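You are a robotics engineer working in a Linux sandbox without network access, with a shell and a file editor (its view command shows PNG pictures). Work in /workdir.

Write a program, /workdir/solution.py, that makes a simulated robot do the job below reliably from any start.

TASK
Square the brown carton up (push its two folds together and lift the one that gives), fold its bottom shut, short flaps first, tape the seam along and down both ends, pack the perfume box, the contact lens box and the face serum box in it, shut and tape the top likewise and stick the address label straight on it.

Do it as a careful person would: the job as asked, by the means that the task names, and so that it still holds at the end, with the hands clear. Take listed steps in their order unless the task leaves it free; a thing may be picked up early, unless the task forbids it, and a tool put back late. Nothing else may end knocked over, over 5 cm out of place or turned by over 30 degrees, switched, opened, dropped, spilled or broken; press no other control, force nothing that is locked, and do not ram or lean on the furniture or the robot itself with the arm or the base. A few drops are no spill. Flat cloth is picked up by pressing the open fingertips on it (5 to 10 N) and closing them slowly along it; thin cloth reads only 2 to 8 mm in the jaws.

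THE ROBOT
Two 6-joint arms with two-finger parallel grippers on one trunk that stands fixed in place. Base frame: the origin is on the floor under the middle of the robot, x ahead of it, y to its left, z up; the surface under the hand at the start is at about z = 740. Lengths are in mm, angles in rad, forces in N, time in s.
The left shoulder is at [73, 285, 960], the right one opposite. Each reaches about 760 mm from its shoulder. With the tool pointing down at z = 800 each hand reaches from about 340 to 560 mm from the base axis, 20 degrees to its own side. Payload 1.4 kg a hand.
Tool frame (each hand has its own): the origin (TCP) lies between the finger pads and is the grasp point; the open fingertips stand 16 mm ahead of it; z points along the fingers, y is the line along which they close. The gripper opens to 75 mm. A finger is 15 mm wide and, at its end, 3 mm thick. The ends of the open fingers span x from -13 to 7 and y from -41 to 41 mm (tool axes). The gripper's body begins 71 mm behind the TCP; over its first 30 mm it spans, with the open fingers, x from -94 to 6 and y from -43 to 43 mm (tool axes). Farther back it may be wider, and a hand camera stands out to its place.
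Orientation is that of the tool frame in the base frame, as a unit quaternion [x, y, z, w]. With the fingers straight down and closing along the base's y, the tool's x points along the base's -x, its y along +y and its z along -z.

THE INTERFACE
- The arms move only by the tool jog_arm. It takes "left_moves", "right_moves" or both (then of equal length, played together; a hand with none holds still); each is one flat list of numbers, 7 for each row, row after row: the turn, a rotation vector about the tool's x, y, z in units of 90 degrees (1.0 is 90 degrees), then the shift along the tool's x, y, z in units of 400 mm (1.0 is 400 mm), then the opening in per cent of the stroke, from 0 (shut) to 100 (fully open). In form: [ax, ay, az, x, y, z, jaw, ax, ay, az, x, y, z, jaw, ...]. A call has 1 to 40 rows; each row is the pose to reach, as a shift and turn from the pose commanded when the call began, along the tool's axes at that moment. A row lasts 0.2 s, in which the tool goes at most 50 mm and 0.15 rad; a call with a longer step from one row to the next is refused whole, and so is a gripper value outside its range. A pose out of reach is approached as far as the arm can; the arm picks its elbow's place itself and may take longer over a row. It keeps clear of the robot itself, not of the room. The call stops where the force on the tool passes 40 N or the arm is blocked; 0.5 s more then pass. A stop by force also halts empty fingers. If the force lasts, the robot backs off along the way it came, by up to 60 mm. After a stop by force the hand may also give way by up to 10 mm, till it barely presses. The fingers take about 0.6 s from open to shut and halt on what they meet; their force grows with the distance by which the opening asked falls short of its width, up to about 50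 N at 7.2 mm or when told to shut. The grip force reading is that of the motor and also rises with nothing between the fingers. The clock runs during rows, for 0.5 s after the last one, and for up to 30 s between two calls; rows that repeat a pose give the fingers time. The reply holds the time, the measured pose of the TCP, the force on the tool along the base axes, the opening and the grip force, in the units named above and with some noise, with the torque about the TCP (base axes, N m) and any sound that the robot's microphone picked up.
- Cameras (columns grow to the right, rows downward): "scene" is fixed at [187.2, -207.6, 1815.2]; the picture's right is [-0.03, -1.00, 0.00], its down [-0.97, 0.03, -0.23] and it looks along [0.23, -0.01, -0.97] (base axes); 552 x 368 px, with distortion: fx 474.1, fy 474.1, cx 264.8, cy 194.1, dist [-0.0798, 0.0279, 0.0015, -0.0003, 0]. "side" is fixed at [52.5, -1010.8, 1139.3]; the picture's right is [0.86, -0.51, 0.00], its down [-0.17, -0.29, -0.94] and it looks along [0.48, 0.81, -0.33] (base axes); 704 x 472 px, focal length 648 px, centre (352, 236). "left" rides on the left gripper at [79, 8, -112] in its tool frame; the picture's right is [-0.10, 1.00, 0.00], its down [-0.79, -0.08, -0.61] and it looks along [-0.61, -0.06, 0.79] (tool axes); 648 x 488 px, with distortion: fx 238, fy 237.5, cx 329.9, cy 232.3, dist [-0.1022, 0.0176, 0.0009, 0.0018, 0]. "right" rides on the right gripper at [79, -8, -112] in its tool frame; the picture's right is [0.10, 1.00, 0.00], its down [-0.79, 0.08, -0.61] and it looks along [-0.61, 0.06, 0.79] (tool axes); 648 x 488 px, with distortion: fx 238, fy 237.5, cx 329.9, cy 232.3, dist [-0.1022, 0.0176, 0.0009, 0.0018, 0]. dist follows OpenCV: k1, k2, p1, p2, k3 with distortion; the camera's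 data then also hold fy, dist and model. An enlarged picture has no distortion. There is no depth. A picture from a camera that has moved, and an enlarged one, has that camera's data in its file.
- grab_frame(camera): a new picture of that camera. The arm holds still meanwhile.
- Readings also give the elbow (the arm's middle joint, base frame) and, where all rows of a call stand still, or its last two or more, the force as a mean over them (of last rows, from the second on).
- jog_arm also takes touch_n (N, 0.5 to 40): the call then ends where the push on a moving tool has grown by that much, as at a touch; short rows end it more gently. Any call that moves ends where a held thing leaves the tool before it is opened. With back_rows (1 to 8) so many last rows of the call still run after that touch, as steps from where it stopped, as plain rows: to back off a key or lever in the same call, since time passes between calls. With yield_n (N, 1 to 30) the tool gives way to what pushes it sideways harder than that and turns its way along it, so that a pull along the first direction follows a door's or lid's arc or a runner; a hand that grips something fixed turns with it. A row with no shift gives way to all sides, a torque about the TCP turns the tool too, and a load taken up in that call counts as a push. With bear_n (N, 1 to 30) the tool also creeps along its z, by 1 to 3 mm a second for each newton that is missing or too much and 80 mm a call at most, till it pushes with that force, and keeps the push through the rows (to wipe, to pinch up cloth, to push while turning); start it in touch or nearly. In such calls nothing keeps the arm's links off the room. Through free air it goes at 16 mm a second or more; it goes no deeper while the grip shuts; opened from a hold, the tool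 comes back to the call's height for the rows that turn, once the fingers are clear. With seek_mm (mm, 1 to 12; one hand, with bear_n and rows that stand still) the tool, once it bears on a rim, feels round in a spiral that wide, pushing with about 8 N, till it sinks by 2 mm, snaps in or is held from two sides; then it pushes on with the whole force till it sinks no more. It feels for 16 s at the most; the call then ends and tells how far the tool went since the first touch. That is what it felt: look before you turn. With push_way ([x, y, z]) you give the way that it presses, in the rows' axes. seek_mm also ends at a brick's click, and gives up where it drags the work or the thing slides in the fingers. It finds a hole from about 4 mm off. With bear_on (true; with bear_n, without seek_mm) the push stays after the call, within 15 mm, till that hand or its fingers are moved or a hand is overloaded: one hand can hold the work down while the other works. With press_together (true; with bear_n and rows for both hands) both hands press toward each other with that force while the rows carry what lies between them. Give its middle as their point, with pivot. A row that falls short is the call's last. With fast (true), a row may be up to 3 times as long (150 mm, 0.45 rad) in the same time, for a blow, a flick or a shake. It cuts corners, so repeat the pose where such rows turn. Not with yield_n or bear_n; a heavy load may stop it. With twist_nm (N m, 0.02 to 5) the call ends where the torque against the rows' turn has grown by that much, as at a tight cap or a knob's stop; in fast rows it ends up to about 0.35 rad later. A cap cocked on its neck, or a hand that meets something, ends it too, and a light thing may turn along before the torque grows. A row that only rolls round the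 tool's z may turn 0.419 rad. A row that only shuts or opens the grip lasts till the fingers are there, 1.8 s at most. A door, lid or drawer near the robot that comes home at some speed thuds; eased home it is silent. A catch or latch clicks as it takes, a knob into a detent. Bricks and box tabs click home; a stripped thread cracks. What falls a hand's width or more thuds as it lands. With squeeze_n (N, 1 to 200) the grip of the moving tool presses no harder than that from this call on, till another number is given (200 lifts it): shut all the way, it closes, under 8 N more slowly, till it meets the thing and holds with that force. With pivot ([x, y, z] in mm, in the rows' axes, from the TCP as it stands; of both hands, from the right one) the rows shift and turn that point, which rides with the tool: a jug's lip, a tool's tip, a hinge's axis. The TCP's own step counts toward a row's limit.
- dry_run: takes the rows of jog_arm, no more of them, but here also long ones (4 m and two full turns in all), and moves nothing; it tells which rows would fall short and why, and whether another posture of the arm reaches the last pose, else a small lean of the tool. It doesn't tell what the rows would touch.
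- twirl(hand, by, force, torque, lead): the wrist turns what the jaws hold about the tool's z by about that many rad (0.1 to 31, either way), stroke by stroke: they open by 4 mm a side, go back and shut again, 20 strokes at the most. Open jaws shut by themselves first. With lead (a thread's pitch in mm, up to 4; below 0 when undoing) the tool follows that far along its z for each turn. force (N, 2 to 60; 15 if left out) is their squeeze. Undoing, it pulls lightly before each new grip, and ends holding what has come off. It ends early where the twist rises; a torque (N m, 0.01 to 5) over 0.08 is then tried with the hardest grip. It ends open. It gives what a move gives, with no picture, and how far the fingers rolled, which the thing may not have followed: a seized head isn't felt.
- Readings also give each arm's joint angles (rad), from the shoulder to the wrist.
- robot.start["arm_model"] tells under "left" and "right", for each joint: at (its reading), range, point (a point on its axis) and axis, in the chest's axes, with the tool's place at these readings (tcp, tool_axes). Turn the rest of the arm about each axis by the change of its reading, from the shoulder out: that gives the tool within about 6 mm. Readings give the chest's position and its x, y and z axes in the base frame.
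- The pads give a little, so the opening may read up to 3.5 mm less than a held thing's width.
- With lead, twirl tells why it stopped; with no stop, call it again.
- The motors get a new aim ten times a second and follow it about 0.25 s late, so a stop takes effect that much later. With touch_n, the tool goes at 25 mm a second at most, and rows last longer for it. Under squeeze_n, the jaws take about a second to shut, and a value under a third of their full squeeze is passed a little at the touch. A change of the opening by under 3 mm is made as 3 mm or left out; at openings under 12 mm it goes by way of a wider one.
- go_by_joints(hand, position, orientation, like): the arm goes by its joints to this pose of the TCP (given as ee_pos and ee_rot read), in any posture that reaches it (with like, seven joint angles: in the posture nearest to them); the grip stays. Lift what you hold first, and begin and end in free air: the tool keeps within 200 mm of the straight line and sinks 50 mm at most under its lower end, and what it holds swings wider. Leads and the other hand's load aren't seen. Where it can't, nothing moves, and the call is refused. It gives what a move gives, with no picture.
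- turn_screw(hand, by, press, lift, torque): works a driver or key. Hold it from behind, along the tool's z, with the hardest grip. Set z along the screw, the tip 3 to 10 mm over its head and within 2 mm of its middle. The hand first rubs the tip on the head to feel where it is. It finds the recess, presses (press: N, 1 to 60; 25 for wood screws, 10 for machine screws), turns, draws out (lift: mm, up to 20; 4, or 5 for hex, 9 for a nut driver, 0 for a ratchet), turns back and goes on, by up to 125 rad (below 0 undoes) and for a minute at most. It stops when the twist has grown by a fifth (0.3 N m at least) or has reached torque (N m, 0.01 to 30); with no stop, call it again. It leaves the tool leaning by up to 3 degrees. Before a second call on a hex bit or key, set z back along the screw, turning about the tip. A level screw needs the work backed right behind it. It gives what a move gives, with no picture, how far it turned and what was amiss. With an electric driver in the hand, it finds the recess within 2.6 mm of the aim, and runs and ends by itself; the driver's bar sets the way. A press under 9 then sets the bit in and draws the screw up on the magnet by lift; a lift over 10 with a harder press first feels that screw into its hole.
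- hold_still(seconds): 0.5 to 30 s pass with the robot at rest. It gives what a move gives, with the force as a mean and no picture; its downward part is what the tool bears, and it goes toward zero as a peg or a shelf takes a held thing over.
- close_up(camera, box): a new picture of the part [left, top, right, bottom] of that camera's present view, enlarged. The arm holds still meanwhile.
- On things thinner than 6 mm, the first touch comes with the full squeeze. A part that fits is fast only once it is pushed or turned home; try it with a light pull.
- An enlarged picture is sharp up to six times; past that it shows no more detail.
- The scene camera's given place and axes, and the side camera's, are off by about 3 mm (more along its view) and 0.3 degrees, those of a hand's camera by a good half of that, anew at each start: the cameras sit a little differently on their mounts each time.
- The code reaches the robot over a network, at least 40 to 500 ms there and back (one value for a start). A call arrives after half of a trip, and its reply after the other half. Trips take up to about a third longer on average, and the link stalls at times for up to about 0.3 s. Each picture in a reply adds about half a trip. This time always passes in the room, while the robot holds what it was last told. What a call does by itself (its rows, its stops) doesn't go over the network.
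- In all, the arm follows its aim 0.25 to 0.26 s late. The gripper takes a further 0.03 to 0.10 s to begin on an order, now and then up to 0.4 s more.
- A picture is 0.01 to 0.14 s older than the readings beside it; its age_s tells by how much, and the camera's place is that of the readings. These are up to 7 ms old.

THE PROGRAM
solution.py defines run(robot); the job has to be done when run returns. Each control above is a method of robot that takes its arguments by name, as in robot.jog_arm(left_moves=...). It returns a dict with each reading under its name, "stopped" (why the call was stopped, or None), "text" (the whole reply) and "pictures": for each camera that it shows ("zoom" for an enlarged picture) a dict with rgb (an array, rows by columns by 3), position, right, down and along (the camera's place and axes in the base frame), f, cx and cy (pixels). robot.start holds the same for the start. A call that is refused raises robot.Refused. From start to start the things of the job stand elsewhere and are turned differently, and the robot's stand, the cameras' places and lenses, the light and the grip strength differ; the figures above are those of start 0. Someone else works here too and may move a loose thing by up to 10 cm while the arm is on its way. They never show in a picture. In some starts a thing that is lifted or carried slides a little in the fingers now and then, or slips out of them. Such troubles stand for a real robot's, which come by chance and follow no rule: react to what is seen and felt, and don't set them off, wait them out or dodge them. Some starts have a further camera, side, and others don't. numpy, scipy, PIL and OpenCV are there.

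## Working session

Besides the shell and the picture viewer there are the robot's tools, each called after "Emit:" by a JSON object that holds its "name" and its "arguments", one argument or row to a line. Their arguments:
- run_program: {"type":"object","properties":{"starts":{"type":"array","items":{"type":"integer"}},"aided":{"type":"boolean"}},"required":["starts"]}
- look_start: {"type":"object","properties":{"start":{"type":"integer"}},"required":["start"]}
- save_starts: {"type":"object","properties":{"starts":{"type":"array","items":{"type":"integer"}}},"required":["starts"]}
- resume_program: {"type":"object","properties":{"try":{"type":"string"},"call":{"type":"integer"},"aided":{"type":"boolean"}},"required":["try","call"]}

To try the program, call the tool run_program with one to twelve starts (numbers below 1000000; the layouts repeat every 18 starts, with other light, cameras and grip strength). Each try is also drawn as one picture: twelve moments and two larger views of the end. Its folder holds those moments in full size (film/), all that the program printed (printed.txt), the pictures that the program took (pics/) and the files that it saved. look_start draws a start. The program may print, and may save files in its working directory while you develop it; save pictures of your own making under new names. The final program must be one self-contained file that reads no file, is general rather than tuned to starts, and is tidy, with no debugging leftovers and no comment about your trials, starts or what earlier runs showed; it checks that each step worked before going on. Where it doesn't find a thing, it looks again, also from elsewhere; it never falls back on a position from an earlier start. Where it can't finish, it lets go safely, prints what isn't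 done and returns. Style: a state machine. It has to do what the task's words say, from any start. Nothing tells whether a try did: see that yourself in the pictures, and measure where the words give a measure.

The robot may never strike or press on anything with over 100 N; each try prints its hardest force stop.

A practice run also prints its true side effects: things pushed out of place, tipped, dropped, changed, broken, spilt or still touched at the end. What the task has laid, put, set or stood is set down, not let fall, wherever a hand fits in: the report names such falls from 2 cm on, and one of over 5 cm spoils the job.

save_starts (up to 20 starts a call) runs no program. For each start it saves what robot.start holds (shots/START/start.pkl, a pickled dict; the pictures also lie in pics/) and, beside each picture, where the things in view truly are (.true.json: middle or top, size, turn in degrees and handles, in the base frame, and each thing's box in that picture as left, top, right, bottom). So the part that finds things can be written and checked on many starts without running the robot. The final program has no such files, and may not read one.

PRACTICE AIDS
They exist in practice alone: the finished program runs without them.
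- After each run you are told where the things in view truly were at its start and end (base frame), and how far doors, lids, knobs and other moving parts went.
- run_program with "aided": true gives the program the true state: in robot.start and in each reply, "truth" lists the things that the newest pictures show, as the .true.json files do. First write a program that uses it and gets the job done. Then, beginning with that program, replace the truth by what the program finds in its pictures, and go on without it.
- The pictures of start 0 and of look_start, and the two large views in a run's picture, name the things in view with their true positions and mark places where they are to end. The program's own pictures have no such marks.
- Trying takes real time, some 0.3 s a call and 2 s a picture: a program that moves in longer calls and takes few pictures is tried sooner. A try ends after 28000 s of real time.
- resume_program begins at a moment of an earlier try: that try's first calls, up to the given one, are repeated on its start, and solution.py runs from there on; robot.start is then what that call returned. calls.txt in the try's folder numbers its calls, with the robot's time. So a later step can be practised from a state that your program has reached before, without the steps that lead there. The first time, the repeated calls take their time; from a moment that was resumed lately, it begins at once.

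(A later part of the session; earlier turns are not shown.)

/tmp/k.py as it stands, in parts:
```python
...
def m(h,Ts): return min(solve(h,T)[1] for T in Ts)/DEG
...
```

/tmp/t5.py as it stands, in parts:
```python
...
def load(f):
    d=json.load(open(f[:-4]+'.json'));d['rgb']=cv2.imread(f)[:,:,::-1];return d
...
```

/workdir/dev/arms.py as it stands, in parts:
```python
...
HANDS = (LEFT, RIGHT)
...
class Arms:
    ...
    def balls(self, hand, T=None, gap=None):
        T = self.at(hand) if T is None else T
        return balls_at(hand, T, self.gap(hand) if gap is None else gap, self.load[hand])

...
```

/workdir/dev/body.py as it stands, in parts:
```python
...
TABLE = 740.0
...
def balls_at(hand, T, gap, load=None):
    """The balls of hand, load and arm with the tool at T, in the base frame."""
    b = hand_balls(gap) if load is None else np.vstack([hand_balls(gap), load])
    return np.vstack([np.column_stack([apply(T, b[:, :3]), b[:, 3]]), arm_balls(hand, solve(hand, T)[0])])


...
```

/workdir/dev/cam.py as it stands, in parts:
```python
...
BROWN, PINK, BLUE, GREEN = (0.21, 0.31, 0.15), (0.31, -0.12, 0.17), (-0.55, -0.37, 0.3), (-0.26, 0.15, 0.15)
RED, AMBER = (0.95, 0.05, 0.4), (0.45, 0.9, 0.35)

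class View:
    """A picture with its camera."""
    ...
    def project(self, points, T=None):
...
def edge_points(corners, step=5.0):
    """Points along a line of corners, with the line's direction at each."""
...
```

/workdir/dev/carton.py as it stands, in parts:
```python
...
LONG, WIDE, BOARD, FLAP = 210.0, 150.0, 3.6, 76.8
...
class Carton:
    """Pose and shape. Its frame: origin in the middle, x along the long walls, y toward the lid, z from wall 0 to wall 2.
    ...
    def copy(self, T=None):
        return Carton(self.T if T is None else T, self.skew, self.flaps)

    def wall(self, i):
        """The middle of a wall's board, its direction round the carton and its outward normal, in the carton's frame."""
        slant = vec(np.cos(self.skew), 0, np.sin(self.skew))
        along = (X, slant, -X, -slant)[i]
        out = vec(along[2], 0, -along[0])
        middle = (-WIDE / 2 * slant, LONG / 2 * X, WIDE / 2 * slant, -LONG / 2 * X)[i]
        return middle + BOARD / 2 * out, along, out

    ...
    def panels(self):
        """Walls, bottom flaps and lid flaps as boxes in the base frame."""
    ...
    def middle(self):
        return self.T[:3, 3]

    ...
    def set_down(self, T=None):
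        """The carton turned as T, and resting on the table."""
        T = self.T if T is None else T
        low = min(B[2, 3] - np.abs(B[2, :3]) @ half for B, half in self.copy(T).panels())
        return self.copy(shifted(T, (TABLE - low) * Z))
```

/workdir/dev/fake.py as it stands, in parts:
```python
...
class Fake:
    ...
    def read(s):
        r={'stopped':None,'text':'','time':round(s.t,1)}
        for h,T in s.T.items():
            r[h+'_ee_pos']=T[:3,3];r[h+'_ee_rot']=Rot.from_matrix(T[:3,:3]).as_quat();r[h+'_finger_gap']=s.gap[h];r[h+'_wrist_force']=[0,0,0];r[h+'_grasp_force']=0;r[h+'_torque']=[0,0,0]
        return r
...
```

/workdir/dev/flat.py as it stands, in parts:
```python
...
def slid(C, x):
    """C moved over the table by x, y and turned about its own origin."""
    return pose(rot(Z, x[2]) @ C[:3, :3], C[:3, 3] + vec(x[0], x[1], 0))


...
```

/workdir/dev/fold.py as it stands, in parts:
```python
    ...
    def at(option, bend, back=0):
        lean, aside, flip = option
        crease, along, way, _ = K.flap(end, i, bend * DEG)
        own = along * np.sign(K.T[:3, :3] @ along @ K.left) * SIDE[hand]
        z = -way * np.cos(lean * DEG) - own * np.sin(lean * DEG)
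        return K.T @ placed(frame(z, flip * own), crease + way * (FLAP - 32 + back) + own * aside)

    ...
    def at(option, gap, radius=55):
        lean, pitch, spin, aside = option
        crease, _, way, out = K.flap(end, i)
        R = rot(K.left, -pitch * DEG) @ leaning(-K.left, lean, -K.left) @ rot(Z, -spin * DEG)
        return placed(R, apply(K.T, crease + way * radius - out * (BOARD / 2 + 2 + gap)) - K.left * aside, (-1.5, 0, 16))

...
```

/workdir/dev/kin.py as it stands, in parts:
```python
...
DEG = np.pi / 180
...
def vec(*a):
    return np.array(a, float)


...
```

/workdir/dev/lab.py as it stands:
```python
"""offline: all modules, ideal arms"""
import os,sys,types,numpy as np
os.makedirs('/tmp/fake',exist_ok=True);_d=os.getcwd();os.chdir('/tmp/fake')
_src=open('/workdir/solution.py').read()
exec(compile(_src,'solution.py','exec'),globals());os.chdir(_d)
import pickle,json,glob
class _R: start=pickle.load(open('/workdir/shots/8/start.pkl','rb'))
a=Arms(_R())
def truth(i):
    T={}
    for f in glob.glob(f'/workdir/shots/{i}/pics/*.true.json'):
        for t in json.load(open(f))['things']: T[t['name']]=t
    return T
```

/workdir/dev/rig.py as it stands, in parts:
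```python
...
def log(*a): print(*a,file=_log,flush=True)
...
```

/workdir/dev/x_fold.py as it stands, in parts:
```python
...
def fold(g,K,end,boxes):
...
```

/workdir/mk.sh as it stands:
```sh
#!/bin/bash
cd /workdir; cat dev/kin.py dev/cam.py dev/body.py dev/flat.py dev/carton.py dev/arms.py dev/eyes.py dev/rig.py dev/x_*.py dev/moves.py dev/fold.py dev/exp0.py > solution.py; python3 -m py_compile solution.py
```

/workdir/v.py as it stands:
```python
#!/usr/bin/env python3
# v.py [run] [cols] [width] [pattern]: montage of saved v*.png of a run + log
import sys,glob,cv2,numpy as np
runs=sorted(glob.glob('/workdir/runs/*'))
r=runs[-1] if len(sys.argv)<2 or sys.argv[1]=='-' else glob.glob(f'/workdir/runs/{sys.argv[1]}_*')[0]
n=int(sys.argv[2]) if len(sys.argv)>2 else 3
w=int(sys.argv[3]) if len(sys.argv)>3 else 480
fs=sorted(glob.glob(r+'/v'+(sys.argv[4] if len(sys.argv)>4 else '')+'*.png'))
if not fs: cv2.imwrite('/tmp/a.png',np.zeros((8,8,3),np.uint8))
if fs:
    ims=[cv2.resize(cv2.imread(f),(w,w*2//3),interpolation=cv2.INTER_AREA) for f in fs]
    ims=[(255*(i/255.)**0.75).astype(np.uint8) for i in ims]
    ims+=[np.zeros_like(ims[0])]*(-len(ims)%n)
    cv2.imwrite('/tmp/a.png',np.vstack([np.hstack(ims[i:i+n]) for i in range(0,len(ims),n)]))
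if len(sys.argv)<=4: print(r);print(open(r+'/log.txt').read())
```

```bash
cd /workdir; ./v.py - 3 520 | sed 's/np.float64//g; s/array//g'
```

```text
/workdir/runs/056_start8
start t=0 at [354.  -91.9 792.2] x [-46 -89   0] y [  0   0 100] skew 88 B [90 90 90 90] L [ 6  0 -8  0] e1 fb rb
carry left (48, 15) 9
carry right (48, 0) 9
carried t=789.1 at [ 375.6 -149.1  809.8] x [-12 -99  -2] y [22 -5 97] skew 88 B [90 90 90 90] L [ 6  0 -8  0] e1 fb
set down t=794.2 at [ 382.5 -150.1  792.2] x [-13 -99   0] y [  0   0 100] skew 88 B [90 90 90 90] L [ 6  0 -8  0] e1 bt
placed t=802.7 at [ 382.6 -150.1  792. ] x [-13 -99   0] y [  0   0 100] skew 88 B [90 90 90 90] L [ 6  0 -8  0] e0 fb rb bb lb ft bt lt
  . pinch left 2.8 [ 0.7 -1.4  3.1]
  . splayed [-21.2   6.2  -4.1] [13.2 -4.9  6.8]
  . short 45 [-1.4 -6.6 -1.5] [ 0.8  3.2 -1.6]
  . short 90 [-2.5  0.6  3.2] [ 0.9  1.  -2.7]
  . short 150.0 [-3.4  6.8  4.5] [ 1.  -1.4 -3.3]
short1 t=865.1 at [ 388.3 -144.6  792. ] x [ -10 -100    0] y [  0   0 100] skew 88 B [90 90 90 90] L [-2 87 -2  0] e0 fb rb bb lb ft rt bt lt
  . pinch right 2.8 [ 1.3 -0.5  1. ]
  . short 45 [-1.2  3.3  1.9] [-0.3 -1.8 -0.8]
  . short 90 [-6.5  2.3  5.1] [ 0.6 -0.7 -1.7]
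  . short 150.0 [-2.5 -8.6  6.6] [ 0.4  1.8 -1.3]
short2 t=917.3 at [ 479.6 -225.8  792. ] x [-97 -24   0] y [   0    0 -100] skew 88 B [90 90 90 90] L [-2 87 -2 87] e0 fb rb bb lb ft rt bt lt
CK s 670
   TEXT[672] stopped in row 33 (left hand): the force on the tool passed its limit at 40 N (the readings are from after the stop); the commanded pose is now the measured one
```

View /tmp/a.png

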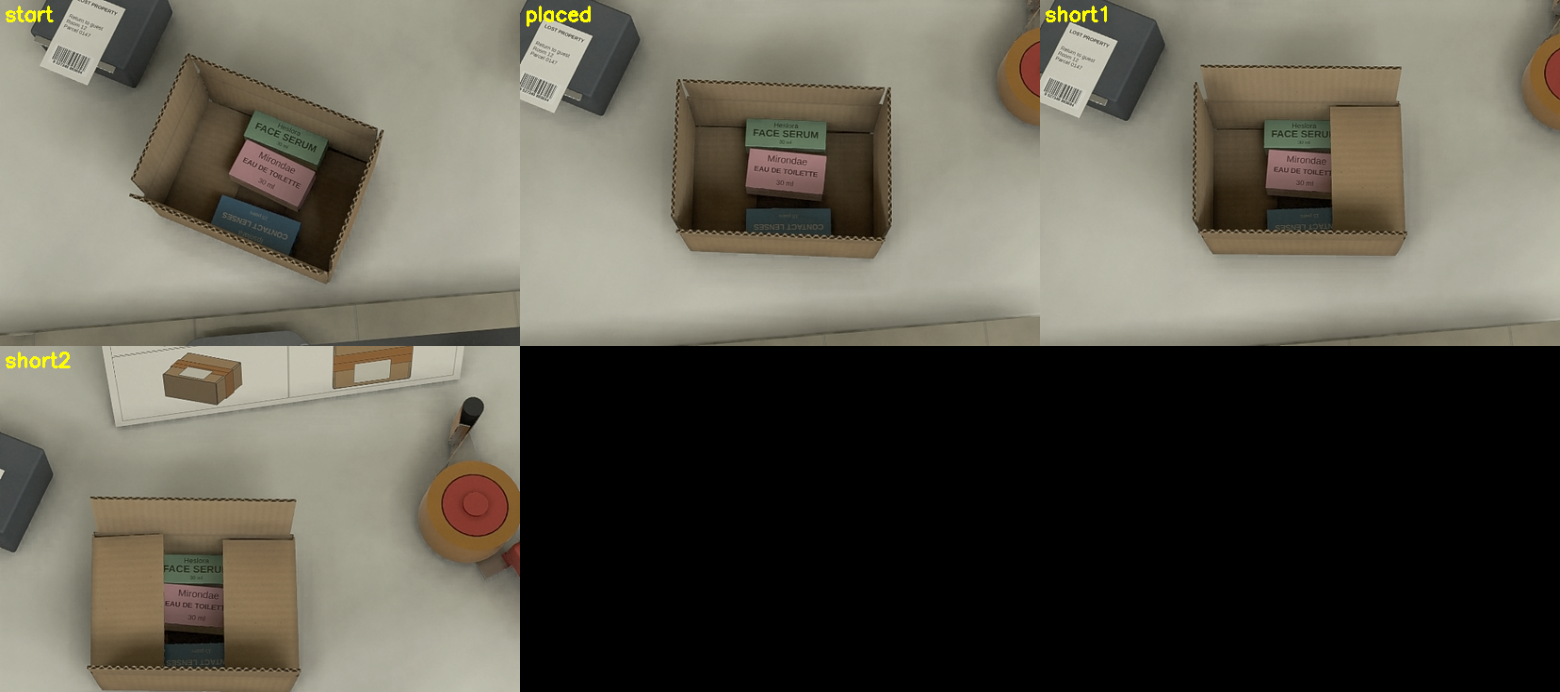

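```bash
cd /workdir
cat > dev/sight.py <<'E'

# ---------------------------------------------------------------- finding the opened carton's shape in a picture

CORNERS = np.array(list(product((-1, 1), repeat=3)), float)
RIM, RIM_WAY = edge_points([(-1, -1, 0), (1, -1, 0), (1, 1, 0), (-1, 1, 0), (-1, -1, 0)], 2 / 14.5)


def covered(view, balls):
    """The pixels that balls cover."""
    mask = np.zeros(view.size[::-1], np.uint8)
    depths = (balls[:, :3] - view.T[:3, 3]) @ view.T[:3, 2]
    for px, radius, depth in zip(view.project(balls[:, :3]), balls[:, 3], depths):
        cv2.circle(mask, tuple(int(v) for v in px), int((radius + 8) * view.f[0] / max(depth, 50)), 1, -1)
    return mask > 0


class Sight:
    """Tells how well a carton's shape explains an enlarged picture."""

    def __init__(self, view, hidden):
        self.view = view
        self.px_mm = view.f[0] / (view.T[2, 3] - TABLE - 100)
        off = np.linalg.norm(view.chroma - np.float32(BROWN_BOARD), axis=2) / np.linalg.norm(BROWN_BOARD)
        self.brown = np.where(hidden, 0, np.clip((0.62 - off) * 6, -1, 1)).astype(np.float32)
        for colour in (PINK, BLUE, GREEN):
            self.brown[cv2.dilate(view.mask(colour).astype(np.uint8), np.ones((5, 5))) > 0] = 0
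        logs = np.log(view.level + 0.08)
        dx, dy = (cv2.Sobel(logs, -1, *order) / 8 for order in ((1, 0), (0, 1)))
        self.slopes = cv2.GaussianBlur(np.dstack([(a * b).mean(2) for a, b in ((dx, dx), (dx, dy), (dy, dy))]), (0, 0), self.px_mm)
        self.open = (~hidden).astype(np.float32)

    def outline(self, T, half):
        """The pixels that the panels cover."""
        mask = np.zeros(self.brown.shape, np.uint8)
        corners = np.einsum("pij,pcj->pci", T[:, :3, :3], CORNERS * half[:, None]) + T[:, None, :3, 3]
        for px in self.view.project(corners):
            cv2.fillConvexPoly(mask, cv2.convexHull((px * 16).astype(np.int32)), 1, shift=4)
        return mask

    def rims(self, T, half):
        """For points round each panel: how clear an edge the picture has there, and whether they are in view."""
        points = np.einsum("pij,pcj->pci", T[:, :3, :3], RIM * half[:, None]) + T[:, None, :3, 3]
        px = self.view.project(points)
        tangent = self.view.project(points + np.einsum("pij,cj->pci", T[:, :3, :3], RIM_WAY)) - px
        length = np.linalg.norm(tangent, axis=2) + 1e-6
        u, v = tangent[..., 1] / length, -tangent[..., 0] / length
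        xx, xy, yy = np.moveaxis(self.view.at(self.slopes, px), 2, 0)
        across = np.sqrt(np.maximum(xx * u * u + 2 * xy * u * v + yy * v * v, 0)) * self.px_mm
        eye = np.einsum("pji,pj->pi", T[:, :3, :3], self.view.T[:3, 3] - T[:, :3, 3])
        local = np.einsum("qji,pcqj->pcqi", T[:, :3, :3], points[:, :, None] - T[:, :3, 3])
        share = local[..., 2] / (local[..., 2] - eye[:, 2] + 1e-9)
        hit = local[..., :2] + share[..., None] * (eye[:, :2] - local[..., :2])
        behind = (share > 1e-3) & (share < 1) & (np.abs(hit) < half[:, :2] + 1).all(3)
        weight = ~behind.any(2) * self.view.at(self.open, px) * length / self.px_mm * (np.abs(RIM_WAY) @ half.T).T / 7
        return across / (across + 0.05), weight

    def score(self, K):
        T, half = (np.array(a) for a in zip(*K.panels()))
        area = float(cv2.sumElems(self.brown * self.outline(T, half))[0]) / self.px_mm ** 2
        clear, weight = self.rims(T[4:], half[4:])
        return area + 8 * ((clear - 0.4) * weight).sum()

    def agreement(self, K):
        """The share of the brown near the carton that its outline covers, less the share of that outline that isn't brown."""
        mask = self.outline(*(np.array(a) for a in zip(*K.panels())))
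        size = int(24 * self.px_mm) | 1
        ring = cv2.dilate(mask, np.ones((size, size), np.uint8)) > mask
        rim = mask > cv2.erode(mask, np.ones((size, size), np.uint8))
        return (self.brown[rim].sum() - self.brown[ring].sum()) / (np.abs(self.brown[rim | ring]).sum() + 1)


def varied(K, x):
    """The carton shifted by x[0:2], turned by x[2], skewed by x[3], and with its upper flaps bent by x[4:8] (mm, degrees)."""
    N = K.copy(slid(K.T, vec(x[0], x[1], x[2] * DEG + 1e-9)))
    N.skew = K.skew + x[3] * DEG
    N.flaps[K.upper] += np.asarray(x[4:]) * DEG
    return N.set_down() if abs(K.T[2, 1]) < 0.5 else N


def fit_carton(sight, K, spread):
    """The shape that explains the picture best, within about spread (as in varied) of K."""
    spread = np.array(spread, float)
    free = np.flatnonzero(spread)

    def value(x):
        return sight.score(varied(K, x)) - 60 * ((x[free] / spread[free]) ** 2).sum()

    x = np.zeros(8)
    top = value(x)
    steps = list(np.eye(8)[free] * vec(1, 1, 0.6, 1, 1, 1, 1, 1))
    for k in (0, 1):
        step = np.eye(8)[k]
        leans = [K.T[:3, :3] @ K.wall(i)[2] @ np.eye(3)[k] / (FLAP * DEG) for i in range(4)]
        steps.append(np.r_[step[:4], np.where((spread[4:] > 0) & (K.flaps[K.upper] < 60 * DEG), leans, 0)])
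    for size, count in ((12, 1), (5, 1), (3, 8), (2, 1), (1, 1), (0.5, 1)):
        for _ in range(8):
            before = top
            for step in steps:
                wide = count if step[4:].any() and not step[:2].any() else 1
                for trial in [x + n * size * step for n in range(-wide, wide + 1) if n]:
                    trial_value = value(trial)
                    if trial_value > top:
                        top, x = trial_value, trial
            if top - before < 5:
                break
    return varied(K, x), top
E
sed -i 's/^RED, AMBER = /BROWN_BOARD = (0.26, 0.38)\nRED, AMBER = /' dev/cam.py
sed -i 's#dev/carton.py#dev/carton.py dev/sight.py#' mk.sh; ./mk.sh
cat >> dev/lab.py <<'E'
def describe(K): return f"{K.middle[0]:.1f} {K.middle[1]:.1f} {K.middle[2]:.0f} yaw {K.yaw:.1f} skew {K.skew/DEG:.0f} {np.round(K.flaps[K.upper]/DEG).astype(int)}"
def drawn(v,K,S=None):
    im=v.rgb[:,:,::-1].copy();T,half=(np.array(a) for a in zip(*K.panels()))
    clear,w=S.rims(T,half);pts=np.einsum("pij,pcj->pci", T[:, :3, :3], RIM * half[:, None]) + T[:, None, :3, 3]
    for p,c,k in zip(v.project(pts).reshape(-1,2),clear.ravel(),w.ravel()):
        if k>0: cv2.circle(im,(int(p[0]+.5),int(p[1]+.5)),1,(0,255,0) if c>.4 else (0,0,255),-1)
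    return im
E
cat > /tmp/t8.py <<'E'
exec(open('/workdir/dev/lab.py').read())
import time
rows=[]
rng=np.random.default_rng(1)
for f in sorted(glob.glob('/workdir/runs/056_*/s0*.pkl')):
    d=pickle.load(open(f,'rb'));v=View(d['pics']['scene'],white=d['white']['scene']);K=Carton(*d['K'])
    if 'short2' in f: K=Carton(Kp.T,Kp.skew,K.flaps)
    Kp=K
    S=Sight(v,covered(v,np.vstack([balls_at(h,*d['tools'][h]) for h in HANDS])));print(f[-12:],describe(K))
    for k in range(3):
        x=rng.normal(0,1,8)*vec(10,10,4,0,6,6,6,6);t=time.time();N,top=fit_carton(S,varied(K,x),(15,15,6,0,10,10,10,10));print('     ',describe(N),round(top),round(S.agreement(N),2),round(time.time()-t,1))
    rows.append(np.vstack([drawn(v,N,S),cv2.cvtColor(((S.brown+1)*127).astype(np.uint8),cv2.COLOR_GRAY2BGR)]))
cv2.imwrite('/tmp/a.png',np.hstack([cv2.resize(r,(440,590)) for r in rows]))
E
python3 /tmp/t8.py
```

```text
02_start.pkl 354.0 -91.9 792 yaw -27.4 skew 88 [ 6  0 -8  0]
      357.4 -91.7 792 yaw -27.3 skew 88 [ 7  0 -6  2] 27879 0.92 0.6
      357.6 -91.4 792 yaw -27.3 skew 88 [ 7  0 -6  2] 27890 0.92 0.7
      357.4 -91.3 792 yaw -27.3 skew 88 [ 7 -1 -6  2] 27872 0.92 0.6
4_placed.pkl 382.6 -150.1 792 yaw -7.4 skew 88 [ 6  0 -8  0]
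      385.5 -150.0 792 yaw -7.2 skew 88 [ 7  1 -8  1] 26588 0.95 0.6
      385.4 -150.2 792 yaw -7.2 skew 88 [ 7  1 -8  1] 26819 0.94 0.6
      385.4 -150.4 792 yaw -7.4 skew 88 [ 7  1 -8  1] 26978 0.95 0.7
6_short1.pkl 388.3 -144.6 792 yaw -5.5 skew 88 [-2 87 -2  0]
      389.8 -145.7 792 yaw -5.5 skew 88 [-8 84 -5  0] 33792 0.91 0.5
      390.0 -145.8 792 yaw -5.4 skew 88 [-8 86 -5  0] 33824 0.91 0.7
      390.3 -145.8 792 yaw -5.2 skew 88 [-7 86 -5  0] 33855 0.92 0.6
8_short2.pkl 388.3 -144.6 792 yaw -5.5 skew 88 [-2 87 -2 87]
      390.7 -145.1 792 yaw -5.7 skew 88 [-6 82 -8 83] 36133 0.95 0.6
      369.6 -144.2 792 yaw -5.8 skew 88 [-25  93   7  78] 33628 0.9 0.7
      390.8 -145.4 792 yaw -5.6 skew 88 [-6 84 -8 82] 36048 0.95 0.6
```

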